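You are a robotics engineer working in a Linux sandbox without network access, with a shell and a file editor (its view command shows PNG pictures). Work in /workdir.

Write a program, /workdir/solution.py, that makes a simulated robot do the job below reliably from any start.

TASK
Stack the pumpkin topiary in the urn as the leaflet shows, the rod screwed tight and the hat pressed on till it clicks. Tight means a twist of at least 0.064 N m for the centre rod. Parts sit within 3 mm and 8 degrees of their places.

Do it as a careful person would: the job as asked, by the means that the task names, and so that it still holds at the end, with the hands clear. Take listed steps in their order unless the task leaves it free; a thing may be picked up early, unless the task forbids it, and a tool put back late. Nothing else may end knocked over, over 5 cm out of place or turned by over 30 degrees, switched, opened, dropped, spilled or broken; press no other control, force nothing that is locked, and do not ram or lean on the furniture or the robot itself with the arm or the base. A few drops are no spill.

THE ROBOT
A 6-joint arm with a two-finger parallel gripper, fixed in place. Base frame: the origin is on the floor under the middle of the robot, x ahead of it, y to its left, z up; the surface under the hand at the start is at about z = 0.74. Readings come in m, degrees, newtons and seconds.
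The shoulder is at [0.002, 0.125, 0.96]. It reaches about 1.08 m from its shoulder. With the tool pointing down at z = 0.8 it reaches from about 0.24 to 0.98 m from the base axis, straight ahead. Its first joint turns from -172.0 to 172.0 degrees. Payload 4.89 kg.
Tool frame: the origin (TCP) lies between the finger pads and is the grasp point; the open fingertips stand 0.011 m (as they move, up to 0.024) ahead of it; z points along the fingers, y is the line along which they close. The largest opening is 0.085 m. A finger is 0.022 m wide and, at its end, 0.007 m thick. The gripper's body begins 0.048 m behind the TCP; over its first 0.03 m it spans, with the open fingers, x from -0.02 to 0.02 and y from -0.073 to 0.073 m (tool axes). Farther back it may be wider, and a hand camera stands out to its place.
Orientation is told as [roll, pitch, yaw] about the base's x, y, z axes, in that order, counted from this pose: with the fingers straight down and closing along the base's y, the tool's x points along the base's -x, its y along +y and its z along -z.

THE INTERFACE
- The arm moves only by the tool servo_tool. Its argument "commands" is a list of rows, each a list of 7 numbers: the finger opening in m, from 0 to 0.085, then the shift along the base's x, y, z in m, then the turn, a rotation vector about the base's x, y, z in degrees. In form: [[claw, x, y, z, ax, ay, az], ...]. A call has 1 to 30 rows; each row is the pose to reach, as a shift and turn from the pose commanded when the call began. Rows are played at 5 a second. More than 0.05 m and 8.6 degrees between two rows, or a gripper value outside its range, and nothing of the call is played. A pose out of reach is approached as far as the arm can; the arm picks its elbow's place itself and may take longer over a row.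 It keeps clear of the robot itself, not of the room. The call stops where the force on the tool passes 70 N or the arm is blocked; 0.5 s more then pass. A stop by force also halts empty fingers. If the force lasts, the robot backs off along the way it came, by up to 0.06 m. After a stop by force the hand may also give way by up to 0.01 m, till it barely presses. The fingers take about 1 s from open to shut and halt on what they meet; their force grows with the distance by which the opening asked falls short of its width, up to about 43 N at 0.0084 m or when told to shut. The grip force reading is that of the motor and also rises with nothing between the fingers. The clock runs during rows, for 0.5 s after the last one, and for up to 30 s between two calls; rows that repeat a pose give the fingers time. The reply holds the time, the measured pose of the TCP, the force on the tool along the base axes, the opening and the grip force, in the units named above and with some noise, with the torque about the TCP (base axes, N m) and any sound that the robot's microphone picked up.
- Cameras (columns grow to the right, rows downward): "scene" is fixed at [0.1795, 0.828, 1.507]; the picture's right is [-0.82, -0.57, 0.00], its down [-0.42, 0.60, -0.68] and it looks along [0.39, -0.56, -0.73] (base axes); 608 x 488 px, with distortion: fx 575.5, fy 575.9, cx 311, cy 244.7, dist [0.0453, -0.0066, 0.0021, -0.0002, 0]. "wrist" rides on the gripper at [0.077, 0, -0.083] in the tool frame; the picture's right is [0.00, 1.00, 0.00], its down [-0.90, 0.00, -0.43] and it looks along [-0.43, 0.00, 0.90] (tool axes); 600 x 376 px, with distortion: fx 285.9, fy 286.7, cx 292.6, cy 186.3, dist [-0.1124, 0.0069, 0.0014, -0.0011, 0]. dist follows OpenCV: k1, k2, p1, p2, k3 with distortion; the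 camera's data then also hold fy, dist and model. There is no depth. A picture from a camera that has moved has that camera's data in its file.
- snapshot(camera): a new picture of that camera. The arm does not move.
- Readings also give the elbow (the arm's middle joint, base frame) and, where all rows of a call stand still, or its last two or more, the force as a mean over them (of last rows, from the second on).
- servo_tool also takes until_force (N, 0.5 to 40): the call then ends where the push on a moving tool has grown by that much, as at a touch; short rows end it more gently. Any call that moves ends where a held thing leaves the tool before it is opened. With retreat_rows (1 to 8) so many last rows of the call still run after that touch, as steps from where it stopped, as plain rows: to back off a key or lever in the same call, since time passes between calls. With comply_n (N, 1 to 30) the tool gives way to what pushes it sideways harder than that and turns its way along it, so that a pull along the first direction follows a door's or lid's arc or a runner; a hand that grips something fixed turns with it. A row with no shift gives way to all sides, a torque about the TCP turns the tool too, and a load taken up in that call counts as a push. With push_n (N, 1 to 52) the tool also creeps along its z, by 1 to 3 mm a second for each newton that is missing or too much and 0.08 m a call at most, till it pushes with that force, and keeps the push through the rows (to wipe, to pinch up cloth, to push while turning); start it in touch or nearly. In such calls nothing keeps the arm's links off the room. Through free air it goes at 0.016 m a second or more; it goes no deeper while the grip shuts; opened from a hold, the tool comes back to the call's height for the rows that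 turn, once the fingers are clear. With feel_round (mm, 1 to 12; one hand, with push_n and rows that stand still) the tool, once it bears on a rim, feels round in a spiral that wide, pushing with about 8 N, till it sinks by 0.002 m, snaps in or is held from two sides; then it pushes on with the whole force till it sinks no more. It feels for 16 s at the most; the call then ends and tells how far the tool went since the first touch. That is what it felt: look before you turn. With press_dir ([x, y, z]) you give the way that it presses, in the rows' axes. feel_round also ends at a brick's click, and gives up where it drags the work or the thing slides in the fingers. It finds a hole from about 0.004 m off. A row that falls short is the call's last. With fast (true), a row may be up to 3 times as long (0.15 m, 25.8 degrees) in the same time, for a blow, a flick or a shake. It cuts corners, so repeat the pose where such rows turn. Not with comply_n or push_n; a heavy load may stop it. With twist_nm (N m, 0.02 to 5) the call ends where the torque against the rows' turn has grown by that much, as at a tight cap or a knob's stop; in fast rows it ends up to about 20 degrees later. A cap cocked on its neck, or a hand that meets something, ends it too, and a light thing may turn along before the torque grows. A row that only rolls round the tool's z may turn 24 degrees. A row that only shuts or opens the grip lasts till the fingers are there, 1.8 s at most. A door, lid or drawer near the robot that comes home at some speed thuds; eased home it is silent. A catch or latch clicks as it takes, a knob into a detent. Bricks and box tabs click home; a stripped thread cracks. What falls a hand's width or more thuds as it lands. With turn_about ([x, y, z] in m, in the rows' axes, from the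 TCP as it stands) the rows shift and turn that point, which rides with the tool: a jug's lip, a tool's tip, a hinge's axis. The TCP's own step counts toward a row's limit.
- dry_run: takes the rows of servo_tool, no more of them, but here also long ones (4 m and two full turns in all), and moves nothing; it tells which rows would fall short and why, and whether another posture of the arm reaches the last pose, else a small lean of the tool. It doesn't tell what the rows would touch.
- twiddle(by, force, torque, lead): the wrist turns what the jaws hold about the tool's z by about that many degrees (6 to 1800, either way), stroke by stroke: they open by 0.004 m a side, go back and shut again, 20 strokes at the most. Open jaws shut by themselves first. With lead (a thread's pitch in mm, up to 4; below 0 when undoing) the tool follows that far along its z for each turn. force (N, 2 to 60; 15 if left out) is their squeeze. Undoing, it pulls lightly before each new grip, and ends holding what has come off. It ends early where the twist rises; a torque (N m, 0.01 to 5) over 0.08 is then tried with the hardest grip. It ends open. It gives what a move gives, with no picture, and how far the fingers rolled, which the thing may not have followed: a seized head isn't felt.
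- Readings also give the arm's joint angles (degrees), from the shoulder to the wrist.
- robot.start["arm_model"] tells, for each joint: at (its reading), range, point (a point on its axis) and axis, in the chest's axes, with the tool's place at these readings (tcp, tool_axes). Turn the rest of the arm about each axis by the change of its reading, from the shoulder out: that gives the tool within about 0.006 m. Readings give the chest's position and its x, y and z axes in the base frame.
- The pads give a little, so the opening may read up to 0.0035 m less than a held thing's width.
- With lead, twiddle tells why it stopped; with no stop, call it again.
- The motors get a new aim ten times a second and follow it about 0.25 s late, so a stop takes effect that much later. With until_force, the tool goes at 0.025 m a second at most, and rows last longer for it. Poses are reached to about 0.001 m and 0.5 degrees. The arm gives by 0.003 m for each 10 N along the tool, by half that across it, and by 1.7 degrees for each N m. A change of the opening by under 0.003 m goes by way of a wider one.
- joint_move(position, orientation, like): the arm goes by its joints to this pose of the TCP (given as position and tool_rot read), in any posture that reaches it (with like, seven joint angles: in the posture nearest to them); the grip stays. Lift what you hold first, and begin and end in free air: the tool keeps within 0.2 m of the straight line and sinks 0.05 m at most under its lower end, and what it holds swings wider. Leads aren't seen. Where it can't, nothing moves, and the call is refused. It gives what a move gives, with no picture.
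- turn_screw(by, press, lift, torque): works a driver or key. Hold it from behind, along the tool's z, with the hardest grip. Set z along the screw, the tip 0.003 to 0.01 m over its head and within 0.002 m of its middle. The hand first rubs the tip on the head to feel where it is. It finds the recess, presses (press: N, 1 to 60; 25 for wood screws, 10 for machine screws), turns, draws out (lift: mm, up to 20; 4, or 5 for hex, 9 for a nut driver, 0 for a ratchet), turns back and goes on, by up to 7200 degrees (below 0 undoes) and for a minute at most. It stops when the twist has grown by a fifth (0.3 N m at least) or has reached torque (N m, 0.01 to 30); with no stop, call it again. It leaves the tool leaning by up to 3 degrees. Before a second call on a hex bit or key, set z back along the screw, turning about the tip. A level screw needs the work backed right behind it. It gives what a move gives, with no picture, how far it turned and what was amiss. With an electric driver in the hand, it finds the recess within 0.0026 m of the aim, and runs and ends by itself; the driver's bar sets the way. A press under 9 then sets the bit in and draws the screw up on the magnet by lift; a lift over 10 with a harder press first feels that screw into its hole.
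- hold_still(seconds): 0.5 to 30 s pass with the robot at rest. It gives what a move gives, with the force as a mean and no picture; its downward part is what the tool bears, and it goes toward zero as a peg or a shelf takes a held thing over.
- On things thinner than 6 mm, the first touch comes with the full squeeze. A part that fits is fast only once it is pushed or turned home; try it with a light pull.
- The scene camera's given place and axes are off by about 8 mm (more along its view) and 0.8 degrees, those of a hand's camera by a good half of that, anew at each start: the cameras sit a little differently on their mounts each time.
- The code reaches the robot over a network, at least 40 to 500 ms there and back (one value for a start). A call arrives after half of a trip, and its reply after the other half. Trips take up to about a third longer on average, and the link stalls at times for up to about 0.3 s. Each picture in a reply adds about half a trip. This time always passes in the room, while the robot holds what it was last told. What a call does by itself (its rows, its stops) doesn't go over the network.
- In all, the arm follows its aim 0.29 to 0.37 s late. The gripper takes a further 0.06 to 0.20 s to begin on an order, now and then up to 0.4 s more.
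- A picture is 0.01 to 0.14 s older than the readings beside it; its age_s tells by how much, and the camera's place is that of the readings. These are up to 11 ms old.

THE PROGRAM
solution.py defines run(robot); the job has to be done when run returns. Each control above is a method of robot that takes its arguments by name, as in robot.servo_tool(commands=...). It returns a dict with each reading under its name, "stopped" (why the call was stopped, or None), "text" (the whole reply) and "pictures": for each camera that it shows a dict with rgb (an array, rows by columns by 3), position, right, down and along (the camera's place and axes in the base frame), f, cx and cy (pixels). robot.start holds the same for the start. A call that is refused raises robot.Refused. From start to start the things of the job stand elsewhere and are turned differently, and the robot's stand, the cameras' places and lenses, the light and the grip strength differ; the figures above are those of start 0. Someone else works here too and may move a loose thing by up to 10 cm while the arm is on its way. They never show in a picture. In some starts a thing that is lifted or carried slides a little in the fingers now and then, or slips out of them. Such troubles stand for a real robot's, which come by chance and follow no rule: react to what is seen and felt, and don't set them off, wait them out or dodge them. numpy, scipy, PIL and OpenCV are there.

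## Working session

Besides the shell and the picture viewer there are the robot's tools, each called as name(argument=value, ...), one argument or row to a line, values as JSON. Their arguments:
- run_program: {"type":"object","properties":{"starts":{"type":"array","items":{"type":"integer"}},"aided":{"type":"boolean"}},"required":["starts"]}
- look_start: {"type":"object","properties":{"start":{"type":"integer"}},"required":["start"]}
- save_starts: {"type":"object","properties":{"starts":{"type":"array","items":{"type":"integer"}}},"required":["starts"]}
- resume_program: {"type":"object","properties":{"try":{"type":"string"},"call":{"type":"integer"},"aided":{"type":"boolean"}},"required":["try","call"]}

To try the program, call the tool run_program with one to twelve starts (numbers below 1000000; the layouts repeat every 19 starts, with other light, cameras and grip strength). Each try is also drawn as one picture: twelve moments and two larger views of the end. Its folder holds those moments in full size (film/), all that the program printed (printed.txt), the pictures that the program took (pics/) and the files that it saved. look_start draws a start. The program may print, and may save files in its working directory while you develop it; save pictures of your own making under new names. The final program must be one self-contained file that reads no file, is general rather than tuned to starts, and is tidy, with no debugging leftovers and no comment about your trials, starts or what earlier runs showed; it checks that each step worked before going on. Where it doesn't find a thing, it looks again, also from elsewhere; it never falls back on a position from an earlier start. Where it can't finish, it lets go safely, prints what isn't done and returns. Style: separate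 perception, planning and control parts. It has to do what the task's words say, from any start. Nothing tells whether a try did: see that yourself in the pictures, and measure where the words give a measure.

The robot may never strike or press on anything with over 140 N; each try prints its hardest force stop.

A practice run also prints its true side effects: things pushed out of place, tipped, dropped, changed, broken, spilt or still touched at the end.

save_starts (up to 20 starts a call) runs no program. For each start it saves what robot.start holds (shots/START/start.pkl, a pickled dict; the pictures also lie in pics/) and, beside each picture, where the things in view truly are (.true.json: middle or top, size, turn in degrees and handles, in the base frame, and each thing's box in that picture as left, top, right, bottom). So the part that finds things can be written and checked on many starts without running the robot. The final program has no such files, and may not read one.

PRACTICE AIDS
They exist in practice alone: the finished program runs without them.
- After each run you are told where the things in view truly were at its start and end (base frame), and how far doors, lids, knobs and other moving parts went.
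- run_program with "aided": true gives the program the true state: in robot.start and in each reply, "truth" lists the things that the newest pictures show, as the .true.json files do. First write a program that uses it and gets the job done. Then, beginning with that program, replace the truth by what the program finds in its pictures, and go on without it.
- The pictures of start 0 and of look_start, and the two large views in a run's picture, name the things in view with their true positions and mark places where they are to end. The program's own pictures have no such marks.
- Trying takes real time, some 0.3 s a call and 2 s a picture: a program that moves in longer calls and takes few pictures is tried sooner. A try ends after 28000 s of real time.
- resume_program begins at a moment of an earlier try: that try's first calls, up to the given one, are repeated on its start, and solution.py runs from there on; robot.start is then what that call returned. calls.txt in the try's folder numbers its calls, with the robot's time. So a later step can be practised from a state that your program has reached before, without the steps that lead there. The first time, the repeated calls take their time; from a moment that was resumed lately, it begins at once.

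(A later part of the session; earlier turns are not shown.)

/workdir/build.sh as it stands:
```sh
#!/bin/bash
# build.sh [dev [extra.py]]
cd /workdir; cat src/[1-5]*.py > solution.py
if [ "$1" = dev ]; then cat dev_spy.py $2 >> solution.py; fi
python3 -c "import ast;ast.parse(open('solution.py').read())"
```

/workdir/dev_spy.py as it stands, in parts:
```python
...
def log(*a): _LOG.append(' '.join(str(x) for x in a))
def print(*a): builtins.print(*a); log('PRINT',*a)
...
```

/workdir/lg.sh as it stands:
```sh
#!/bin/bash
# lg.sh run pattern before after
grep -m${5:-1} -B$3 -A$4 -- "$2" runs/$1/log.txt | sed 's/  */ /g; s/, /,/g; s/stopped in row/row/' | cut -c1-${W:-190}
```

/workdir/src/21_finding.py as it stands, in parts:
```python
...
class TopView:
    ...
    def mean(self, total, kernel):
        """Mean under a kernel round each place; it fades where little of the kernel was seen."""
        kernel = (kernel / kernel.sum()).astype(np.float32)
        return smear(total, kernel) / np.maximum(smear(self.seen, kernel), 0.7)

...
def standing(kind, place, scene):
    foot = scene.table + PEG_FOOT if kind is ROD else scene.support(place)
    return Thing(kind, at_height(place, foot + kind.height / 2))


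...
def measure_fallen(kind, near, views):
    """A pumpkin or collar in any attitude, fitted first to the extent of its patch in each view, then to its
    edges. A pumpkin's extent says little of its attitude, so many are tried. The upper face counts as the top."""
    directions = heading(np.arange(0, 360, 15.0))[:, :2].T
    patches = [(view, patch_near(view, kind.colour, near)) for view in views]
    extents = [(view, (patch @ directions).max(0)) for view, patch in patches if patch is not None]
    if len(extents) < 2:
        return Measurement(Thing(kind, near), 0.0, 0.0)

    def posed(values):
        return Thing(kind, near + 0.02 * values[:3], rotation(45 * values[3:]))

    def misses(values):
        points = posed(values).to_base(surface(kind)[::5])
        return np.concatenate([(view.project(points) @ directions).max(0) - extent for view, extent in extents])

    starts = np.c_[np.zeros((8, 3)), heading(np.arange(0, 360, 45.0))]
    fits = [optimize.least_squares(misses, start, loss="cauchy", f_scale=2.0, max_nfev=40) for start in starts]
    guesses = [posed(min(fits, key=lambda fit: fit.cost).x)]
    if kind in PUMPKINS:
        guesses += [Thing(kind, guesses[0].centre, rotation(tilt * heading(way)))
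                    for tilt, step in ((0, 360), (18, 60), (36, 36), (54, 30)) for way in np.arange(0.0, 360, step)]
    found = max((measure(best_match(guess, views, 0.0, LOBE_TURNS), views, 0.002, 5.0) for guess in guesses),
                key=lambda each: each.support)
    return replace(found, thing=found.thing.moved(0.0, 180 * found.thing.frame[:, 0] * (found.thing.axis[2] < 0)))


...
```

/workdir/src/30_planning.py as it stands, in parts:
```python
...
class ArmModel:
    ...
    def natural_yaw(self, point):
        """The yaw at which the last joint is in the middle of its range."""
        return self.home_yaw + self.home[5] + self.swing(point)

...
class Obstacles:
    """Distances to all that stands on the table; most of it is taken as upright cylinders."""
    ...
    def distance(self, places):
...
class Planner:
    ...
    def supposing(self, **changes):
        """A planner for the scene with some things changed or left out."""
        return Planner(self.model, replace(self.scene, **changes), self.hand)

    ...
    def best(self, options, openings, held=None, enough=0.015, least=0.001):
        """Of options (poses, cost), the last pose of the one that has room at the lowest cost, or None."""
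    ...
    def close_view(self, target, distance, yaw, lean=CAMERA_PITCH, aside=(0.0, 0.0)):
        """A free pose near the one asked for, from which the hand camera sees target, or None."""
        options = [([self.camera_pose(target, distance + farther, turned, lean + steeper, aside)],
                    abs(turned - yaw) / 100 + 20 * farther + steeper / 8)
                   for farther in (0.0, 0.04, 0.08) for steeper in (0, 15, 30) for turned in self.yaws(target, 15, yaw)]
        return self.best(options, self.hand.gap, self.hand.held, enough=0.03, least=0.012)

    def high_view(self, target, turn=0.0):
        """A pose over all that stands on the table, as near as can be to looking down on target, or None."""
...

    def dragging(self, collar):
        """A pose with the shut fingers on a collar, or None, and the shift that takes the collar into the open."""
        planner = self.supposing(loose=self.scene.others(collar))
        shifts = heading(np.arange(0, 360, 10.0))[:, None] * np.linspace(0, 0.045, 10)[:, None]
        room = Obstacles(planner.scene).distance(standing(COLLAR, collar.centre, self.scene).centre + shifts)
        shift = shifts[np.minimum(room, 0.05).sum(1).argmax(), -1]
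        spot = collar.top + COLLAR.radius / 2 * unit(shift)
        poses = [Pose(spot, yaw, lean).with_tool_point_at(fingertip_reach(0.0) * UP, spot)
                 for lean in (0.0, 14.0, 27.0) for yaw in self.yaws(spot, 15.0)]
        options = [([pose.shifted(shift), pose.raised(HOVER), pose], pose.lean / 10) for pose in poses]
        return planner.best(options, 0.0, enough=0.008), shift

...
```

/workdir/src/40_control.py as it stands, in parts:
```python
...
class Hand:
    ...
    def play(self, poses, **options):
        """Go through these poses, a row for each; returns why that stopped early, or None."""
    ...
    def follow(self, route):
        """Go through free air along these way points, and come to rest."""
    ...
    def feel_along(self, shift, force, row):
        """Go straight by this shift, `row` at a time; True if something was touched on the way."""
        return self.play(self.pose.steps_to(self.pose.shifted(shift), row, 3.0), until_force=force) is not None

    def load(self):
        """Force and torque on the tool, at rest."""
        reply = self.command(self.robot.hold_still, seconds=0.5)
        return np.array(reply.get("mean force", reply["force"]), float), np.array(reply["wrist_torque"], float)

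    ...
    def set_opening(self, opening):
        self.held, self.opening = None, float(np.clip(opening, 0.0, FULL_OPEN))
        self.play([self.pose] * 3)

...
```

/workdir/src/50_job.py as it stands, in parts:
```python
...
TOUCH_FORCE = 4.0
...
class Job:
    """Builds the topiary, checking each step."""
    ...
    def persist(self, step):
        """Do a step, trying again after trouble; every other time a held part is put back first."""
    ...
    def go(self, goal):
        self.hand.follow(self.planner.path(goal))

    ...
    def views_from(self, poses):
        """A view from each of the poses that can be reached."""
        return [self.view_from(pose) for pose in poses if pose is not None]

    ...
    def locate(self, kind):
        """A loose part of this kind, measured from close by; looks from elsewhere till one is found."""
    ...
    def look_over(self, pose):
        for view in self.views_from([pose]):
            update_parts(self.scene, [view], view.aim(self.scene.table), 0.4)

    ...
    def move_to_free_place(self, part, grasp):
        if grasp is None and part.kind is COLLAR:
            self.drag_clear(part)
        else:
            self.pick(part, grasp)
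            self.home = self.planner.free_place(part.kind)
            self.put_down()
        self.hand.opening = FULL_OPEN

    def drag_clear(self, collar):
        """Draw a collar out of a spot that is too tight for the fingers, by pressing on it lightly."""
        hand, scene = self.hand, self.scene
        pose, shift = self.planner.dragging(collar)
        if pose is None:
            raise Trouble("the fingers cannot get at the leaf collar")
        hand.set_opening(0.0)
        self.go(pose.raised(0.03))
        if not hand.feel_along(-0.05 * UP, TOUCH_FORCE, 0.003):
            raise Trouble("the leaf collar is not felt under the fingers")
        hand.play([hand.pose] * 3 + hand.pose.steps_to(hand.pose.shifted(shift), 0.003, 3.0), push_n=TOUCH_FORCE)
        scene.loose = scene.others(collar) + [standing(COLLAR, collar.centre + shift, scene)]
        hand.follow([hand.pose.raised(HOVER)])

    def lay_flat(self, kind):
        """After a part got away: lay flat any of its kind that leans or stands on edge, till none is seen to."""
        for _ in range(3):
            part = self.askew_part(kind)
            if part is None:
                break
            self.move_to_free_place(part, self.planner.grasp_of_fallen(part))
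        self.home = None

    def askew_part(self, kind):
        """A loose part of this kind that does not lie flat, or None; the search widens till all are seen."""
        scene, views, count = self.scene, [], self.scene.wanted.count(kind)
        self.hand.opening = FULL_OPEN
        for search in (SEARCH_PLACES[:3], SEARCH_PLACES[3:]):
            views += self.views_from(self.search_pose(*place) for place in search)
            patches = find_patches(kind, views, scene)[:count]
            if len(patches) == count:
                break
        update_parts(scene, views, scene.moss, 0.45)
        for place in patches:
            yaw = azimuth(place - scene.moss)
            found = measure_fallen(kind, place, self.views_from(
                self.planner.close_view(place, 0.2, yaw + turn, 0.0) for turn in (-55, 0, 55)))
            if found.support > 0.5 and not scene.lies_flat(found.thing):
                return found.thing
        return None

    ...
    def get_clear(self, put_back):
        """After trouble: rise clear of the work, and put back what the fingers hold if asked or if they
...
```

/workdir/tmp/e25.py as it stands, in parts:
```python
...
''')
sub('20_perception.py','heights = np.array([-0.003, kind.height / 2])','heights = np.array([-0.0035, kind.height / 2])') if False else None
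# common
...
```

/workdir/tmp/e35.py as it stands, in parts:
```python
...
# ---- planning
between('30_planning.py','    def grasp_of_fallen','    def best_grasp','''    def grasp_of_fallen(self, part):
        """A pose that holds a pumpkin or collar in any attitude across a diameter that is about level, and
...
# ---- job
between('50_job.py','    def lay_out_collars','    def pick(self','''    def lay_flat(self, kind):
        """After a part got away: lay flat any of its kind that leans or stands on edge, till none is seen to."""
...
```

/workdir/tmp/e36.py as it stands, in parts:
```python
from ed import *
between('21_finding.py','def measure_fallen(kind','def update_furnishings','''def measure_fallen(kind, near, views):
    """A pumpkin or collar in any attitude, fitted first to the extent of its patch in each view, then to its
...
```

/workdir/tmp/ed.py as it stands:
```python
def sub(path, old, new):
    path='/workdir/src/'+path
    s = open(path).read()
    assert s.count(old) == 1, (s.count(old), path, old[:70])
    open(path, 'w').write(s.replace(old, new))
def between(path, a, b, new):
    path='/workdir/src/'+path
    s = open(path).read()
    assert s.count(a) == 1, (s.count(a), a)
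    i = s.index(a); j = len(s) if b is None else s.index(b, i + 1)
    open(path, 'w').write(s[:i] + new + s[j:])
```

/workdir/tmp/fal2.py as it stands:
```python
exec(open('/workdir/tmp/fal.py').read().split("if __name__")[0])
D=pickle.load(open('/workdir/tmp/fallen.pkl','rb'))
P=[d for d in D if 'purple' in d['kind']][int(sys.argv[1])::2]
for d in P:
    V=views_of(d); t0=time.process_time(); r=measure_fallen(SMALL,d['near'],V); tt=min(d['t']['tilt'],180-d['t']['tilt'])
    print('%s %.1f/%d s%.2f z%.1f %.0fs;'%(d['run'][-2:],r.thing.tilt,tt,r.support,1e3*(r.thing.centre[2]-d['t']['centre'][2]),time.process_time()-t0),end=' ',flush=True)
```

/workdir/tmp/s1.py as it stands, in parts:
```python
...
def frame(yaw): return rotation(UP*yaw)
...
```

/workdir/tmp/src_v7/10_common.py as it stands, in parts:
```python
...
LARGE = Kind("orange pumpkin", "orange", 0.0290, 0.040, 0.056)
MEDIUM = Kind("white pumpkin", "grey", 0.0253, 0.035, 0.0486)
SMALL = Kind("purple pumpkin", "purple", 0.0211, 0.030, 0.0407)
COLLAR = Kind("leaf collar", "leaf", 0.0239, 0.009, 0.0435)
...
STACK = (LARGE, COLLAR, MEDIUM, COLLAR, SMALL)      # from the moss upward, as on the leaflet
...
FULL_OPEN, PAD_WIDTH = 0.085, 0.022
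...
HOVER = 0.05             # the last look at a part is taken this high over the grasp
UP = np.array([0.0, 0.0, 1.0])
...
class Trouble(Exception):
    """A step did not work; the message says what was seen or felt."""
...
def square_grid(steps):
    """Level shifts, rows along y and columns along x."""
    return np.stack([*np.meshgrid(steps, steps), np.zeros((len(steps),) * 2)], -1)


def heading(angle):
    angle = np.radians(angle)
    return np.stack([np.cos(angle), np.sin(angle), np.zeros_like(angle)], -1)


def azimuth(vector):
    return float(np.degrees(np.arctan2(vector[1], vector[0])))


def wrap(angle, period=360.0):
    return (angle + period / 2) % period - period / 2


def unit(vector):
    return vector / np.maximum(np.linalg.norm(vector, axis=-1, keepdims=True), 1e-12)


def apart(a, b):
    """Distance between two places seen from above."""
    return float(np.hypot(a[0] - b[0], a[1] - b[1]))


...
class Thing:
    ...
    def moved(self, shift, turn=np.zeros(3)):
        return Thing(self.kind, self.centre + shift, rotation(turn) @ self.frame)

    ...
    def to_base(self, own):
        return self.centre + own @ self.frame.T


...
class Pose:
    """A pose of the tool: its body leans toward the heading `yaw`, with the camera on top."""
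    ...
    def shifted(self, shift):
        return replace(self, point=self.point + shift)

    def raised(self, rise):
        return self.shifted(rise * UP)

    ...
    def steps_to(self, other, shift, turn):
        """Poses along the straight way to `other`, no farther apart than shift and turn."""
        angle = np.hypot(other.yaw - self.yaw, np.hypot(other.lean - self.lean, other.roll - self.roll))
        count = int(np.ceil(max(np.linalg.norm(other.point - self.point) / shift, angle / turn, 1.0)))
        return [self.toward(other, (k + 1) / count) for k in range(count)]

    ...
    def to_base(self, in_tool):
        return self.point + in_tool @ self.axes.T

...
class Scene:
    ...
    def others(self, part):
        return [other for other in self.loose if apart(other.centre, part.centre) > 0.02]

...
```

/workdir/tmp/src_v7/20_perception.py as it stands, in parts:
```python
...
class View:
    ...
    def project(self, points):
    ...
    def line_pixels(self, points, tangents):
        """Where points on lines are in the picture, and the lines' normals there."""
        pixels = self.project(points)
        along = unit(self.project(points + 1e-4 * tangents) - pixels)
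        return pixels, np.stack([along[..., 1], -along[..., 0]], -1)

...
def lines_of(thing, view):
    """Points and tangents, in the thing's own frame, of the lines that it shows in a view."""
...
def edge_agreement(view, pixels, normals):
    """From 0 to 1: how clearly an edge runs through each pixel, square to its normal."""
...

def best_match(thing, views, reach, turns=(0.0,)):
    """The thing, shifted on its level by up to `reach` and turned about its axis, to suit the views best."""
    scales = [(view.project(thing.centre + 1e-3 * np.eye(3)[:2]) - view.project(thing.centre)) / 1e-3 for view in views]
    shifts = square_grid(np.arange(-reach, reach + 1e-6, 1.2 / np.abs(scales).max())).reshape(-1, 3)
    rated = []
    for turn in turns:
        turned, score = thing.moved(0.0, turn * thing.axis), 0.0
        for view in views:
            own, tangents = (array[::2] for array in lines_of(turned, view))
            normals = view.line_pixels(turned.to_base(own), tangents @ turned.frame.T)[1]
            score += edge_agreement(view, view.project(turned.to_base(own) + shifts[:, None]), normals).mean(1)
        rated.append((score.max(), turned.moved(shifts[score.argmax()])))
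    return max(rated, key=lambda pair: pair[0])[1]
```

```bash
cd /workdir && cat > tmp/e37.py <<'EOF'
from ed import *
between('20_perception.py','def best_match(thing',None,'''def match_scores(thing, views, shifts=np.zeros((1, 3))):
    """For each shift of the thing, how well its lines then run along edges in the views."""
    score = 0.0
    for view in views:
        own, tangents = (array[::2] for array in lines_of(thing, view))
        normals = view.line_pixels(thing.to_base(own), tangents @ thing.frame.T)[1]
        score += edge_agreement(view, view.project(thing.to_base(own) + shifts[:, None]), normals).mean(1)
    return score


def best_match(thing, views, reach, turns=(0.0,)):
    """The thing, shifted on its level by up to `reach` and turned about its axis, to suit the views best."""
    scales = [(view.project(thing.centre + 1e-3 * np.eye(3)[:2]) - view.project(thing.centre)) / 1e-3 for view in views]
    shifts = square_grid(np.arange(-reach, reach + 1e-6, 1.2 / np.abs(scales).max())).reshape(-1, 3)
    turned = [thing.moved(0.0, turn * thing.axis) for turn in turns]
    scores = np.array([match_scores(each, views, shifts) for each in turned])
    turn, shift = np.unravel_index(scores.argmax(), scores.shape)
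    return turned[turn].moved(shifts[shift])
''')
sub('21_finding.py',"key=lambda each: each.support)","key=lambda each: match_scores(each.thing, views)[0])")
sub('50_job.py','''            yaw = azimuth(place - scene.moss)
            found = measure_fallen(kind, place, self.views_from(
                self.planner.close_view(place, 0.2, yaw + turn, 0.0) for turn in (-55, 0, 55)))
''','''            middle = self.model.natural_yaw(place)
            yaws = sorted(middle + wrap(azimuth(place - scene.moss) + turn - middle) for turn in (-55, 0, 55))
            views = self.views_from(self.planner.close_view(place, 0.2, yaw, 0.0) for yaw in yaws)
            found = measure_fallen(kind, place, views)
''')
EOF
cd tmp && python3 e37.py && cd .. && sed -i "s/^P=.*/P=[d for d in D][int(sys.argv[1])::2]/; s/measure_fallen(SMALL/measure_fallen(BYNAME[d['kind']]/" tmp/fal2.py && python3 - <<'EOF'
s=open('/workdir/tmp/fal2.py').read()
s=s.replace("    print('%s","    if abs(r.thing.tilt-tt)>3.5 or r.support<.7 or (tt>3 and 'purple' in d['kind']): print(d['kind'][:4],'%s").replace("d['run'][-2:]","d['run']")
open('/workdir/tmp/fal2.py','w').write(s)
EOF
(OMP_NUM_THREADS=1 timeout 500 python3 tmp/fal2.py 0 > tmp/o0.txt 2>&1 & OMP_NUM_THREADS=1 timeout 500 python3 tmp/fal2.py 1 > tmp/o1.txt 2>&1; wait); cat tmp/o0.txt; echo; cat tmp/o1.txt; echo; grep -n "r0.14 GAVEUP\|DROPPED 0" runs/051_start85/log.txt | head -2;  W=150 ./lg.sh 051_start85 "M measure_fallen" 9 3
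```

```text
leaf 036_start10 83.3/0 s0.45 z-20.5 1s; leaf 039_start13 3.7/0 s0.88 z0.9 1s; leaf 039_start13 0.0/0 s0.00 z8.0 0s; leaf 039_start8 54.8/0 s0.43 z11.4 1s; leaf 039_start8 58.0/0 s0.37 z6.7 1s; leaf 042_start8 43.6/43 s0.62 z1.2 1s; purp 051_start84 22.7/23 s0.80 z0.2 3s; purp 051_start84 35.4/33 s0.92 z0.6 3s; purp 051_start86 67.6/67 s0.94 z-0.6 3s; 
leaf 033_start0 33.2/0 s0.48 z3.4 1s; leaf 039_start8 52.2/0 s0.40 z13.4 1s; leaf 039_start8 55.2/0 s0.33 z9.0 1s; purp 051_start82 66.9/67 s0.93 z-0.2 3s; purp 051_start83 65.3/67 s0.98 z-3.4 3s; 
44:DROPPED 0 small 180@0.755 r0.14
157:LAID 0 small 180@0.755 r0.14 GAVEUP
 # 69 PIC 17 wrist end
M find_patches [array([ 0.29192242,-0.50062797,0.7519788 ])]
M update_parts [('witch ',[0.467,-0.775]),('leaf c',[0.567,-0.633]),('purple',[0.293,-0.502]),('centre',[0.52,-0.68]),('leaf c',[0.381,-0.466]),('oran
 . 72 end 87.6 [0.2877,-0.5089,0.8496] [0.3,-0.1,72.4] F [-0.3,-0.2,-0.3] T [-0.01,0.01,-0.01] g 0.0854 0.0 dry2 
 # 73 PIC 18 wrist end
 . 76 end 89.7 [0.2911,-0.5096,0.8494] [-0.1,0.2,82.1] F [0.4,0.9,0.4] T [0.0,-0.03,-0.02] g 0.0854 0.1 dry2 
 # 77 PIC 19 wrist end
 . 80 end 91.6 [0.2898,-0.5098,0.8495] [0.2,0.0,77.3] F [-0.3,0.3,0.2] T [-0.02,-0.01,-0.05] g 0.0854 0.0 dry2 
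 # 81 PIC 20 wrist end
M measure_fallen purple pumpkin [ 0.2931 -0.5 0.7526] tilt 50.9 sup 0.83 vis 1.00 moved [0. 0. 0.] err [ 0.1 2. -2.4] truetilt 180 yawerr -15.6
PRINT Trying again: the fingers cannot get at the purple pumpkin.
 . 82 end 94.2 [0.2898,-0.5098,0.8496] [0.2,0.0,77.3] F [-0.05,0.34,0.08] T [0.02,-0.01,0.04] g 0.0854 0.0 
 . 83 end 96.0 [0.2899,-0.5097,0.87] [0.2,0.0,77.3] F [0.6,-0.1,-0.4] T [-0.01,-0.01,-0.01] g 0.0854 0.0 
```

```bash
cd /workdir && cat > tmp/e38.py <<'EOF'
from ed import *
between('30_planning.py','    def dragging(self','        poses = [Pose(spot','''    def dragging(self, part):
        """A pose with the shut fingers on a part, or None, and the shift that takes the part into the open."""
        planner = self.supposing(loose=self.scene.others(part))
        shifts = heading(np.arange(0, 360, 10.0))[:, None] * np.linspace(0, 0.045, 10)[:, None]
        room = Obstacles(planner.scene).distance(standing(COLLAR, part.centre, self.scene).centre + shifts)
        shift = shifts[np.minimum(room, 0.05).sum(1).argmax(), -1]
        spot = part.top + COLLAR.radius / 2 * unit(shift) if part.kind is COLLAR else part.top
''')
sub('50_job.py','if grasp is None and part.kind is COLLAR:','if grasp is None and part.kind in STACK:')
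between('50_job.py','    def drag_clear(self','    def lay_flat','''    def drag_clear(self, part):
        """Draw a part out of a spot that is too tight for the fingers, by pressing on it lightly."""
        hand, scene = self.hand, self.scene
        pose, shift = self.planner.dragging(part)
        if pose is None:
            raise Trouble(f"the fingers cannot get at the {part.kind.name}")
        hand.set_opening(0.0)
        self.go(pose.raised(0.03))
        if not hand.feel_along(-0.05 * UP, TOUCH_FORCE, 0.003):
            raise Trouble(f"the {part.kind.name} is not felt under the fingers")
        hand.play([hand.pose] * 3 + hand.pose.steps_to(hand.pose.shifted(shift), 0.003, 3.0), push_n=TOUCH_FORCE)
        scene.loose = scene.others(part) + [standing(part.kind, part.centre + shift, scene)]
        hand.follow([hand.pose.raised(HOVER)])

''')
EOF
cd tmp && python3 e38.py && cd .. && cat > exp21.py <<'EOF'

def _run(robot):
    job=Job(robot); job.persist(job.survey); sc,hand=job.scene,job.hand; out=[]
    names={LARGE:'large',MEDIUM:'medium',SMALL:'small',COLLAR:'leaf'}
    def now(kind,near):
        t=min([t for t in robot.truth if t['name'].startswith(names[kind])],key=lambda t:apart(t['centre'],near)); return np.array(t['centre']),t['tilt']
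    for kind in (SMALL,MEDIUM,LARGE,SMALL):
        try:
            hand.opening=FULL_OPEN; part=job.locate(kind); a=now(kind,part.centre); shift=job.planner.dragging(part)[1]
            job.drag_clear(part); hand.opening=FULL_OPEN; job.look_over(job.planner.high_view(part.centre)); b=now(kind,part.centre)
            out.append('%s asked %s went %s tilt %s'%(names[kind],(shift[:2]*1e3).round(),((b[0]-a[0])*1e3).round(),b[1]))
        except Trouble as t: out.append(str(t)); job.get_clear(False)
    print('; '.join(out))
EOF
./build.sh dev exp21.py
```

```text
(no output)
```

run_program(
  starts=[85,88],
  aided=true,
)

```text
start 85: the program ran to its end; ended at 154 s after 103 calls; force stops 0; side effects: none; picture: runs/052_start85/film.png
truly, at the start (base frame, m): granite urn middle [0.38, -0.617, 0.781], turned 176.0 degrees; large bored pumpkin middle [0.286, -0.45, 0.76], turned -131.0 degrees; leaf collar middle [0.381, -0.466, 0.744], turned -87.0 degrees; medium bored pumpkin middle [0.326, -0.763, 0.757], turned 69.0 degrees; leaf collar middle [0.567, -0.632, 0.748], turned -109.0 degrees; small bored pumpkin middle [0.149, -0.501, 0.755], turned 169.0 degrees; centre rod middle [0.521, -0.68, 0.814], turned 179.0 degrees; witch hat middle [0.467, -0.775, 0.768], turned 110.0 degrees
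truly, at the end (base frame, m): granite urn middle [0.38, -0.617, 0.781], turned 176.0 degrees; large bored pumpkin middle [0.319, -0.421, 0.76], turned -131.0 degrees; leaf collar middle [0.381, -0.466, 0.744], turned -87.0 degrees; medium bored pumpkin middle [0.371, -0.764, 0.757], turned 69.0 degrees; leaf collar middle [0.567, -0.632, 0.748], turned -109.0 degrees; small bored pumpkin middle [0.201, -0.457, 0.755], turned 169.0 degrees; centre rod middle [0.521, -0.68, 0.814], turned 179.0 degrees; witch hat middle [0.467, -0.775, 0.768], turned 110.0 degrees; pumpkin tray middle [0.165, -0.646, 0.746], turned 174.0 degrees
small asked [ 8. 44.] went [ 8. 44.  0.] tilt 0; medium asked [45.  0.] went [45. -1.  0.] tilt 0; large asked [34. 29.] went [33. 29.  0.] tilt 0; small asked [45.  0.] went [44.  0.  0.] tilt 0

start 88: the program ran to its end; ended at 159 s after 101 calls; force stops 0; side effects: none; picture: runs/052_start88/film.png
truly, at the start (base frame, m): granite urn middle [0.355, -0.569, 0.781], turned 62.0 degrees; large bored pumpkin middle [0.227, -0.773, 0.76], turned -157.0 degrees; leaf collar middle [0.32, -0.761, 0.744], turned -161.0 degrees; medium bored pumpkin middle [0.125, -0.552, 0.761], turned -107.0 degrees; leaf collar middle [0.591, -0.619, 0.748], turned 90.0 degrees; small bored pumpkin middle [0.234, -0.548, 0.759], turned 91.0 degrees; centre rod middle [0.515, -0.685, 0.814], turned -180.0 degrees; witch hat middle [0.442, -0.76, 0.768], turned -135.0 degrees; trimming tray middle [0.55, -0.63, 0.752], turned -180.0 degrees
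truly, at the end (base frame, m): granite urn middle [0.355, -0.569, 0.781], turned 62.0 degrees; large bored pumpkin middle [0.183, -0.78, 0.76], turned -157.0 degrees; leaf collar middle [0.32, -0.761, 0.744], turned -161.0 degrees; medium bored pumpkin middle [0.164, -0.574, 0.761], turned -107.0 degrees; leaf collar middle [0.591, -0.619, 0.748], turned 90.0 degrees; small bored pumpkin middle [0.18, -0.666, 0.759], turned 88.0 degrees; centre rod middle [0.515, -0.685, 0.814], turned -180.0 degrees; witch hat middle [0.442, -0.76, 0.768], turned -135.0 degrees; pumpkin tray middle [0.177, -0.629, 0.746], turned 180.0 degrees; purple t-shirt middle [-0.055, -0.782, 0.776], its own corners (two of the hem, then the upper outer ends) [[0.025, -0.782, 0.742], [-0.048, -0.793, 0.742], [-0.102, -0.69, 0.741], [0.0, -0.865, 0.741]], the middle of its top edge [-0.137, -0.769, 0.745], 19% lying open; topiary leaflet middle [0.36, -0.925, 0.873], turned -180.0 degrees
the purple pumpkin is not felt under the fingers; medium asked [ 39. -23.] went [ 39. -22.   0.] tilt 0; large asked [-44.  -8.] went [-44.  -7.   0.] tilt 0; small asked [  8. -44.] went [  8. -44.   0.] tilt 0
```

```bash
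cd /workdir && python3 - <<'EOF'
import pickle
L=pickle.load(open('runs/052_start88/log.pkl','rb'))
print([(i,t['centre'][:2]) for i,e in enumerate(L) for t in e['truth'] or [] if t['name'].startswith('small')][-9:])
EOF
W=140 ./lg.sh 052_start88 "PIC 11" 1 9; sed -i 's/^DROP=.*/DROP=[SMALL,SMALL,SMALL,COLLAR,SMALL,SMALL,LARGE,MEDIUM]/' exp20.py; ./build.sh dev exp20.py
```

```text
[(10, [0.234, -0.548]), (11, [0.234, -0.548]), (12, [0.234, -0.548]), (13, [0.172, -0.622]), (14, [0.172, -0.622]), (15, [0.172, -0.622]), (16, [0.172, -0.622]), (17, [0.172, -0.622]), (18, [0.18, -0.666])]
 . 34 end 36.9 [0.3278,-0.4545,0.8799] [-0.2,35.1,143.7] F [0.2,0.0,0.5] T [-0.03,-0.02,0.0] g 0.0851 0.0 dry2 
 # 35 PIC 11 wrist end
M calibrate moss in the urn [ 0.3548 -0.5691 0.81 ] tilt 0.0 sup 0.97 vis 0.93 moved [0. 0. 0.] err [-0.2 -0.1 29. ] truetilt 0 yawerr -17.0
M measure_urn_yaw 60.94834054189874
M furn (array([ 0.359,-0.832,0.74 ]),-90) [(array([ 0.176,-0.628]),-1),(array([ 0.55 ,-0.629]),0)] True
M update_parts [('centre',[0.515,-0.685]),('witch ',[0.442,-0.76]),('leaf c',[0.591,-0.619]),('leaf c',[0.32,-0.761]),('orange',[0.226,-0.77
 . 39 end 47.1 [0.2129,-0.5751,0.852] [-0.1,25.5,-128.0] F [-0.6,-0.3,0.3] T [-0.04,-0.01,0.02] g 0.0851 0.2 dry3 
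 # 40 PIC 12 wrist end
M update_parts [('purple',[0.234,-0.547])] known 7
 . 43 end 50.7 [0.213,-0.5751,0.852] [0.0,25.4,-128.1] F [0.08,0.0,0.04] T [-0.02,0.02,-0.02] g 0.0 20.9 dry2 
 . 45 end 55.7 [0.2331,-0.5473,0.8278] [0.2,0.3,105.1] F [-0.1,0.2,-0.4] T [0.0,0.03,0.0] g 0.0 21.6 dry1 
```

run_program(
  starts=[89,90,91,92,93,94],
  aided=true,
)

```text
start 89: the program ran to its end; ended at 527 s after 462 calls; force stops 0; side effects: tp small on the floor; picture: runs/053_start89/film.png
truly, at the start (base frame, m): granite urn middle [0.36, -0.66, 0.781], turned 180.0 degrees; large bored pumpkin middle [0.286, -0.553, 0.76], turned -27.0 degrees; leaf collar middle [0.609, -0.666, 0.748], turned -10.0 degrees; medium bored pumpkin middle [0.193, -0.552, 0.757], turned 175.0 degrees; leaf collar middle [0.384, -0.517, 0.744], turned 104.0 degrees; small bored pumpkin middle [0.321, -0.769, 0.755], turned 143.0 degrees; centre rod middle [0.549, -0.727, 0.814], turned -176.0 degrees; witch hat middle [0.438, -0.779, 0.768], turned -7.0 degrees; pumpkin tray middle [0.154, -0.692, 0.746], turned -171.0 degrees; purple t-shirt middle [-0.055, -0.832, 0.776], its own corners (two of the hem, then the upper outer ends) [[0.025, -0.832, 0.742], [-0.048, -0.843, 0.742], [-0.102, -0.74, 0.741], [0.0, -0.915, 0.741]], the middle of its top edge [-0.137, -0.819, 0.745], 19% lying open; topiary leaflet middle [0.338, -0.951, 0.873], turned -174.0 degrees
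truly, at the end (base frame, m): 
0 small 0@0.755 r0.11; 1 small 180@0.755 r0.09; 2 small 0@0.755 r0.16; 3 leaf 0@0.748 r0.25+156@0.753 r0.08 > lost; 4 small lost; 6 large lost; 7 medium lost

start 90: the program ran to its end; ended at 496 s after 458 calls; force stops 0; side effects: none; picture: runs/053_start90/film.png
truly, at the start (base frame, m): granite urn middle [0.349, -0.701, 0.781], turned -166.0 degrees; large bored pumpkin middle [0.18, -0.71, 0.764], turned 153.0 degrees; leaf collar middle [0.629, -0.541, 0.744], turned 111.0 degrees; medium bored pumpkin middle [0.122, -0.61, 0.761], turned -136.0 degrees; leaf collar middle [0.519, -0.487, 0.744], turned -160.0 degrees; small bored pumpkin middle [0.327, -0.509, 0.755], turned 54.0 degrees; centre rod middle [0.515, -0.735, 0.814], turned -180.0 degrees; witch hat middle [0.601, -0.629, 0.772], turned 21.0 degrees
truly, at the end (base frame, m): granite urn middle [0.349, -0.701, 0.781], turned -166.0 degrees; large bored pumpkin middle [0.12, -0.743, 0.764], turned 82.0 degrees; leaf collar middle [0.629, -0.541, 0.744], turned 111.0 degrees; medium bored pumpkin middle [0.345, -0.447, 0.757], turned 135.0 degrees; leaf collar middle [0.438, -0.582, 0.744], turned 156.0 degrees; small bored pumpkin middle [0.107, -0.67, 0.759], turned -131.0 degrees; centre rod middle [0.515, -0.735, 0.814], turned 180.0 degrees; witch hat middle [0.601, -0.629, 0.772], turned 21.0 degrees; pumpkin tray middle [0.17, -0.68, 0.746], turned 180.0 degrees; topiary leaflet middle [0.311, -0.949, 0.873], turned -178.0 degrees; purple t-shirt middle [-0.055, -0.832, 0.776], its own corners (two of the hem, then the upper outer ends) [[0.025, -0.832, 0.742], [-0.048, -0.843, 0.742], [-0.102, -0.74, 0.741],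 [0.0, -0.915, 0.741]], the middle of its top edge [-0.137, -0.819, 0.745], 19% lying open
Trying again: there is no room to put the purple pumpkin down.
While getting clear: there is no room to put the purple pumpkin down.
0 small 180@0.755 r0.18; 1 small 0@0.759 r0.16; 2 small 0@0.759 r0.14; 3 leaf 0@0.744 r0.32+0@0.744 r0.15; 4 small 90@0.765 r0.18 > 180@0.759 r0.24; 5 small 180@0.759 r0.24; 6 large 180@0.764 r0.23; 7 medium 180@0.757 r0.25

start 91: the program ran to its end; ended at 642 s after 522 calls; force stops 0; side effects: none; picture: runs/053_start91/film.png
truly, at the start (base frame, m): granite urn middle [0.582, 0.342, 0.781], turned -169.0 degrees; large bored pumpkin middle [0.463, 0.282, 0.76], turned -68.0 degrees; leaf collar middle [0.46, 0.705, 0.744], turned 28.0 degrees; medium bored pumpkin middle [0.643, 0.143, 0.761], turned 76.0 degrees; leaf collar middle [0.461, 0.383, 0.744], turned -115.0 degrees; small bored pumpkin middle [0.692, 0.394, 0.755], turned 101.0 degrees; centre rod middle [0.637, 0.511, 0.814], turned -86.0 degrees; witch hat middle [0.517, 0.577, 0.772], turned -119.0 degrees; pumpkin tray middle [0.577, 0.141, 0.746], turned -93.0 degrees; purple t-shirt middle [0.732, -0.055, 0.776], its own corners (two of the hem, then the upper outer ends) [[0.732, 0.025, 0.742], [0.743, -0.047, 0.742], [0.64, -0.102, 0.741], [0.815, 0.0, 0.741]], the middle of its top edge [0.719, -0.137, 0.745], 19% lying open; topiary leaflet middle [0.867, 0.308, 0.873], turned -89.0 degrees
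truly, at the end (base frame, m): granite urn middle [0.582, 0.342, 0.781], turned -169.0 degrees; large bored pumpkin middle [0.742, 0.224, 0.76], turned 62.0 degrees; leaf collar middle [0.46, 0.705, 0.744], turned 28.0 degrees; medium bored pumpkin middle [0.583, 0.076, 0.765], turned -58.0 degrees; leaf collar middle [0.54, 0.431, 0.744], turned -114.0 degrees; small bored pumpkin middle [0.372, 0.344, 0.755], turned 47.0 degrees; centre rod middle [0.637, 0.511, 0.814], turned -86.0 degrees; witch hat middle [0.517, 0.577, 0.772], turned -119.0 degrees; pumpkin tray middle [0.577, 0.141, 0.746], turned -93.0 degrees; purple t-shirt middle [0.732, -0.055, 0.776], its own corners (two of the hem, then the upper outer ends) [[0.732, 0.025, 0.742], [0.743, -0.047, 0.742], [0.64, -0.102, 0.741], [0.815, 0.0, 0.741]], the middle of its top edge [0.719, -0.137, 0.745], 19% lying open; topiary leaflet middle [0.867, 0.308, 0.873], turned -89.0 degrees
0 small 180@0.755 r0.14; 1 small 180@0.755 r0.16; 2 small 180@0.825 r0.03 > 180@0.755 r0.21; 3 leaf 0@0.744 r0.38+0@0.744 r0.10; 4 small 0@0.755 r0.08; 5 small 10@0.765 r0.11 > 0@0.755 r0.21; 6 large 180@0.760 r0.20; 7 medium 160@0.765 r0.27

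start 92: the program ran to its end; ended at 605 s after 519 calls; force stops 0; side effects: tp small is still touched; picture: runs/053_start92/film.png
truly, at the start (base frame, m): granite urn middle [0.315, -0.605, 0.781], turned 101.0 degrees; large bored pumpkin middle [0.352, -0.766, 0.76], turned -117.0 degrees; leaf collar middle [0.489, -0.831, 0.744], turned -54.0 degrees; medium bored pumpkin middle [0.058, -0.516, 0.757], turned -179.0 degrees; leaf collar middle [0.504, -0.549, 0.744], turned -39.0 degrees; small bored pumpkin middle [0.251, -0.789, 0.755], turned -103.0 degrees; centre rod middle [0.465, -0.735, 0.814], turned -180.0 degrees; witch hat middle [0.629, -0.67, 0.768], turned -86.0 degrees
truly, at the end (base frame, m): granite urn middle [0.315, -0.605, 0.781], turned 101.0 degrees; large bored pumpkin middle [0.258, -0.711, 0.76], turned -120.0 degrees; leaf collar middle [0.489, -0.831, 0.744], turned -54.0 degrees; medium bored pumpkin middle [0.226, -0.616, 0.761], turned -146.0 degrees; leaf collar middle [0.5, -0.552, 0.744], turned -28.0 degrees; centre rod middle [0.465, -0.735, 0.814], turned 180.0 degrees; witch hat middle [0.629, -0.67, 0.768], turned -86.0 degrees; pumpkin tray middle [0.114, -0.69, 0.746], turned 175.0 degrees; purple t-shirt middle [-0.105, -0.832, 0.776], its own corners (two of the hem, then the upper outer ends) [[-0.025, -0.832, 0.742], [-0.098, -0.843, 0.742], [-0.152, -0.74, 0.741], [-0.05, -0.915, 0.741]], the middle of its top edge [-0.187, -0.819, 0.745], 19% lying open
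Trying again: the purple pumpkin has turned in the fingers.
While getting clear: the purple pumpkin slipped out of the fingers.
Trying again: the purple pumpkin is no longer where it was.
Trying again: the fingers cannot get at the purple pumpkin.
Trying again: the fingers cannot get at the purple pumpkin.
Trying again: the fingers cannot get at the purple pumpkin.
Trying again: the fingers cannot get at the purple pumpkin.
Trying again: the fingers cannot get at the purple pumpkin.
Trying again: the fingers cannot get at the purple pumpkin.
0 small 90@0.765 r0.13 > 0@0.755 r0.21; 1 small 167@0.157 r0.61 GAVEUP > 174@0.156 r0.61; 3 leaf 0@0.744 r0.29+0@0.744 r0.19; 6 large 0@0.760 r0.12; 7 medium 157@0.761 r0.09

start 93: the program ran to its end; ended at 566 s after 509 calls; force stops 0; side effects: tp small on the floor; picture: runs/053_start93/film.png
truly, at the start (base frame, m): granite urn middle [0.356, 0.561, 0.781], turned -77.0 degrees; large bored pumpkin middle [0.57, 0.692, 0.764], turned 102.0 degrees; leaf collar middle [0.005, 0.615, 0.744], turned 10.0 degrees; medium bored pumpkin middle [0.499, 0.653, 0.761], turned -179.0 degrees; leaf collar middle [0.357, 0.766, 0.744], turned -70.0 degrees; small bored pumpkin middle [0.447, 0.818, 0.755], turned 175.0 degrees; centre rod middle [0.185, 0.735, 0.814], turned 0.0 degrees; witch hat middle [0.205, 0.65, 0.772], turned -84.0 degrees; trimming tray middle [0.15, 0.68, 0.752], turned 0.0 degrees; pumpkin tray middle [0.552, 0.677, 0.746], turned 2.0 degrees
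truly, at the end (base frame, m): granite urn middle [0.356, 0.561, 0.781], turned -77.0 degrees; large bored pumpkin middle [0.559, 0.674, 0.764], turned 103.0 degrees; leaf collar middle [0.005, 0.615, 0.744], turned 10.0 degrees; medium bored pumpkin middle [0.863, 0.608, 0.757], turned -47.0 degrees; leaf collar middle [0.356, 0.664, 0.744], turned -63.0 degrees; small bored pumpkin middle [0.247, 0.163, 0.015], turned 91.0 degrees; centre rod middle [0.185, 0.735, 0.814], turned 0.0 degrees; witch hat middle [0.205, 0.65, 0.772], turned -84.0 degrees; pumpkin tray middle [0.551, 0.677, 0.746], turned 2.0 degrees
Trying again: the purple pumpkin is not to be seen.
Trying again: the purple pumpkin is not to be seen.
Trying again: the purple pumpkin is not to be seen.
Trying again: the purple pumpkin is not to be seen.
Trying again: the purple pumpkin is not to be seen.
Trying again: the purple pumpkin is not to be seen.
0 small 180@0.755 r0.21; 1 small 0@0.015 r0.41; small:nofetch; 3 leaf 0@0.744 r0.35+0@0.744 r0.10; 6 large 0@0.764 r0.23; 7 medium 180@0.757 r0.51

start 94: the program ran to its end; ended at 1104 s after 736 calls; force stops 0; side effects: tp small on the floor; picture: runs/053_start94/film.png
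truly, at the start (base frame, m): granite urn middle [0.373, -0.52, 0.781], turned -79.0 degrees; large bored pumpkin middle [0.41, -0.708, 0.76], turned 168.0 degrees; leaf collar middle [0.486, -0.436, 0.744], turned -116.0 degrees; medium bored pumpkin middle [0.205, -0.446, 0.757], turned -35.0 degrees; leaf collar middle [0.316, -0.703, 0.744], turned 4.0 degrees; small bored pumpkin middle [0.133, -0.627, 0.759], turned 138.0 degrees; centre rod middle [0.515, -0.685, 0.814], turned -180.0 degrees; witch hat middle [0.513, -0.582, 0.772], turned -9.0 degrees
truly, at the end (base frame, m): granite urn middle [0.373, -0.52, 0.781], turned -79.0 degrees; large bored pumpkin middle [0.329, -0.378, 0.76], turned -42.0 degrees; leaf collar middle [0.475, -0.474, 0.744], turned -115.0 degrees; medium bored pumpkin middle [0.121, -0.659, 0.761], turned -79.0 degrees; leaf collar middle [0.316, -0.703, 0.744], turned 4.0 degrees; centre rod middle [0.515, -0.685, 0.814], turned 180.0 degrees; witch hat middle [0.513, -0.582, 0.772], turned -9.0 degrees; pumpkin tray middle [0.17, -0.63, 0.746], turned 180.0 degrees; topiary leaflet middle [0.318, -0.903, 0.873], turned 176.0 degrees; purple t-shirt middle [-0.055, -0.782, 0.776], its own corners (two of the hem, then the upper outer ends) [[0.025, -0.782, 0.742], [-0.048, -0.793, 0.742], [-0.102, -0.69, 0.741], [0.0, -0.865, 0.741]], the middle of its top edge [-0.137, -0.769, 0.745], 19% lying open
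Trying again: the fingers cannot get at the purple pumpkin.
Trying again: the fingers cannot get at the purple pumpkin.
Trying again: the purple pumpkin is not to be seen.
Trying again: the purple pumpkin is not to be seen.
Trying again: the purple pumpkin is not to be seen.
Trying again: the purple pumpkin is not to be seen.
Trying again: the purple pumpkin is not to be seen.
Trying again: the purple pumpkin is not to be seen.
0 small 0@0.755 r0.13; 1 small 0@0.755 r0.21; 2 small 59@0.754 r0.38 > 180@0.755 r0.18; 3 leaf 0@0.744 r0.11+0@0.744 r0.19; 4 small 0@0.015 r1.50; small:nofetch; 6 large 114@0.768 r0.23 > 180@0.760 r0.15; 7 medium 180@0.761 r0.29
```

```bash
cd /workdir; W=175 ./lg.sh 053_start89 "DROPPED 3" 0 62 | grep -v "PIC" | cut -c1-175
```

```text
DROPPED 3 leaf 0@0.748 r0.25+156@0.753 r0.08
 . 210 end 234.6 [0.1599,-0.7037,1.0715] [-0.2,15.1,-68.6] F [-0.3,-0.1,0.0] T [-0.01,-0.03,-0.03] g 0.0853 0.0 dry2 
 . 214 end 237.6 [0.3413,-0.607,1.0712] [-0.1,15.2,-78.0] F [0.5,-0.5,0.1] T [-0.03,0.02,0.01] g 0.0853 0.1 dry2 
 . 218 end 240.6 [0.5182,-0.5114,1.0735] [0.4,14.7,-86.6] F [0.5,0.3,-0.1] T [0.0,-0.02,0.02] g 0.0853 0.1 dry2 
M find_patches [array([ 0.607985 ,-0.66722959,0.75169689]),array([ 0.436985 ,-0.62822959,0.75169689])]
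M update_parts [('witch ',[0.438,-0.78]),('purple',[0.316,-0.817]),('leaf c',[0.609,-0.667]),('orange',[0.286,-0.553]),('centre',[0.549,-0.727]),('white ',[0.193,-0.553]),('le
 . 222 end 246.5 [0.6087,-0.6575,0.8468] [-0.1,0.2,-86.6] F [-0.1,0.2,0.4] T [-0.05,-0.05,0.03] g 0.0853 0.1 dry2 
 . 226 end 251.8 [0.5982,-0.6697,0.8519] [0.0,-0.1,13.0] F [0.6,-0.5,-0.3] T [0.03,0.01,0.01] g 0.0853 0.0 dry2 
 . 230 end 254.9 [0.6018,-0.6745,0.8491] [0.0,-0.1,53.4] F [-0.3,0.4,-0.6] T [-0.01,0.01,-0.01] g 0.0853 0.0 dry2 
M measure_fallen leaf collar [ 0.6091 -0.6668 0.7485] tilt 1.3 sup 0.98 vis 1.00 moved [0. 0. 0.] err [ 0.1 -0.8 0.5] truetilt 0 yawerr 0.3
 . 234 end 260.4 [0.4286,-0.6231,0.8474] [-0.1,0.3,-32.3] F [0.4,0.2,-0.3] T [0.01,-0.04,0.02] g 0.0853 0.1 dry2 
 . 238 end 263.8 [0.4296,-0.6313,0.8501] [0.2,-0.1,22.6] F [-0.5,0.4,1.1] T [0.0,0.03,0.01] g 0.0853 0.1 dry2 
 . 242 end 267.3 [0.435,-0.637,0.849] [-0.1,0.0,77.5] F [0.0,1.0,0.4] T [-0.01,0.02,-0.01] g 0.0853 0.1 dry2 
M measure_fallen leaf collar [ 0.4367 -0.6269 0.7531] tilt 25.4 sup 0.94 vis 1.00 moved [0. 0. 0.] err [-0.3 0.1 0.1] truetilt 156 yawerr 4.2
 . 246 end 271.9 [0.439,-0.6272,0.8239] [0.2,14.0,1.7] F [0.1,-0.2,0.8] T [0.01,-0.02,0.0] g 0.0593 0.0 dry2 
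M confirm leaf collar [ 0.4367 -0.6273 0.7531] tilt 25.4 sup 0.98 vis 1.00 moved [-0. -0.4 0. ] err [-0.3 -0.3 0.1] truetilt 156 yawerr 4.5
 . 248 end 274.7 [0.4389,-0.6272,0.7839] [0.2,14.0,1.7] F [0.1,-0.2,-0.4] T [0.0,-0.01,0.02] g 0.0593 0.0 
 . 249 end 276.4 [0.4389,-0.6276,0.7745] [0.2,14.0,1.7] F [0.5,-0.1,0.1] T [-0.01,0.01,0.0] g 0.0593 0.1 
 . 250 end 278.2 [0.4389,-0.6276,0.7748] [0.2,14.0,1.7] F [-0.11,0.17,0.29] T [-0.01,0.0,0.01] g 0.0434 26.1 
 . 251 end 279.7 [0.4386,-0.6267,0.8343] [0.2,14.0,1.7] F [0.3,-0.6,-0.9] T [-0.03,0.0,0.0] g 0.0434 26.4 foot 0.8085 
 . 252 end 280.9 [0.4387,-0.6268,0.8342] [0.2,14.0,1.7] F [0.18,0.04,0.08] T [0.01,-0.03,0.0] g 0.0434 26.6 foot 0.8084 
 . 255 end 283.8 [0.3332,-0.4538,0.8151] [0.1,-11.4,22.4] F [-0.2,0.1,0.3] T [0.0,0.04,0.02] g 0.0434 26.3 foot 0.7900 dry2 
 . 256 end 288.4 [0.333,-0.4555,0.7653] [0.0,-11.4,22.3] F [0.0,-0.6,-0.1] T [0.0,-0.01,-0.02] g 0.0434 26.8 foot 0.7402 row 20: TOUCH 
 . 257 end 290.0 [0.333,-0.4555,0.7653] [0.0,-11.4,22.3] F [0.09,-0.08,0.04] T [-0.03,-0.03,-0.03] g 0.0594 0.1 
 . 258 end 291.5 [0.3327,-0.4547,0.8151] [0.0,-11.3,22.3] F [0.7,-0.1,0.3] T [0.0,0.03,0.0] g 0.0594 0.0 
 . 261 end 295.7 [0.1577,-0.7033,1.0745] [0.0,14.8,-68.6] F [-0.3,0.2,-0.7] T [0.0,0.03,-0.03] g 0.0849 0.1 dry2 
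 . 265 end 298.8 [0.3419,-0.6086,1.0697] [-0.1,15.0,-77.9] F [0.6,-0.3,0.4] T [-0.02,-0.01,0.0] g 0.0849 0.0 dry2 
 . 269 end 301.8 [0.5194,-0.5087,1.0726] [-0.1,15.2,-86.8] F [0.3,-0.2,-0.3] T [0.02,0.03,-0.02] g 0.0849 0.0 dry2 
M find_patches [array([ 0.607985 ,-0.66722959,0.75169689]),array([ 0.340985 ,-0.45422959,0.75169689])]
M update_parts [('witch ',[0.438,-0.78]),('purple',[0.316,-0.817]),('leaf c',[0.609,-0.668]),('leaf c',[0.34,-0.453]),('centre',[0.548,-0.727]),('orange',[0.286,-0.553]),('whi
 . 273 end 307.5 [0.6077,-0.6591,0.8495] [0.4,-0.2,-86.7] F [0.2,-0.4,-0.3] T [-0.01,0.01,0.0] g 0.0849 0.0 dry2 
 . 277 end 312.9 [0.5994,-0.6692,0.8486] [-0.1,-0.1,13.3] F [-0.1,0.4,-0.8] T [0.0,-0.01,-0.02] g 0.0849 0.0 dry2 
 . 281 end 315.9 [0.603,-0.675,0.8488] [0.0,0.2,53.8] F [0.9,0.1,-0.2] T [0.02,-0.03,0.0] g 0.0849 0.0 dry2 
M measure_fallen leaf collar [ 0.6089 -0.6668 0.7486] tilt 1.7 sup 0.97 vis 1.00 moved [0. 0. 0.] 
 . 285 end 322.4 [0.4755,-0.5675,0.8786] [0.1,0.0,-78.2] F [0.1,-0.2,0.2] T [-0.03,0.02,-0.03] g 0.0849 0.0 dry2 
 . 286 end 327.2 [0.3489,-0.4587,0.8487] [-0.2,0.4,150.2] F [-0.6,-0.6,0.1] T [-0.01,-0.01,-0.01] g 0.0849 0.1 
 . 290 end 332.6 [0.3413,-0.4588,0.8502] [0.1,-0.2,-77.4] F [0.0,0.8,-0.2] T [0.03,-0.03,0.01] g 0.0849 0.0 dry2 
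 . 291 end 337.1 [0.334,-0.4602,0.8492] [-0.1,0.3,40.0] F [-0.3,0.1,-0.1] T [0.02,-0.01,-0.05] g 0.0849 0.0 
 . 295 end 340.5 [0.3428,-0.4634,0.8492] [-0.1,-0.1,95.2] F [0.5,0.0,0.1] T [0.01,-0.01,-0.03] g 0.0849 0.1 dry2 
M measure_fallen leaf collar [ 0.3402 -0.4524 0.7448] tilt 2.5 sup 0.98 vis 1.00 moved [0. 0. 0.] 
 . 299 end 347.6 [0.1593,-0.7037,1.0724] [-0.1,14.8,-68.5] F [-1.0,0.1,0.0] T [0.01,-0.02,-0.01] g 0.0849 0.1 dry2 
M update_parts [('purple',[0.316,-0.817]),('orange',[0.286,-0.553]),('centre',[0.55,-0.727]),('leaf c',[0.34,-0.453]),('white ',[0.193,-0.552])] known 7
 . 303 end 351.5 [0.3408,-0.607,1.0713] [0.3,15.0,-78.0] F [0.5,0.0,-0.1] T [0.0,-0.02,-0.02] g 0.0849 0.1 dry2 
```

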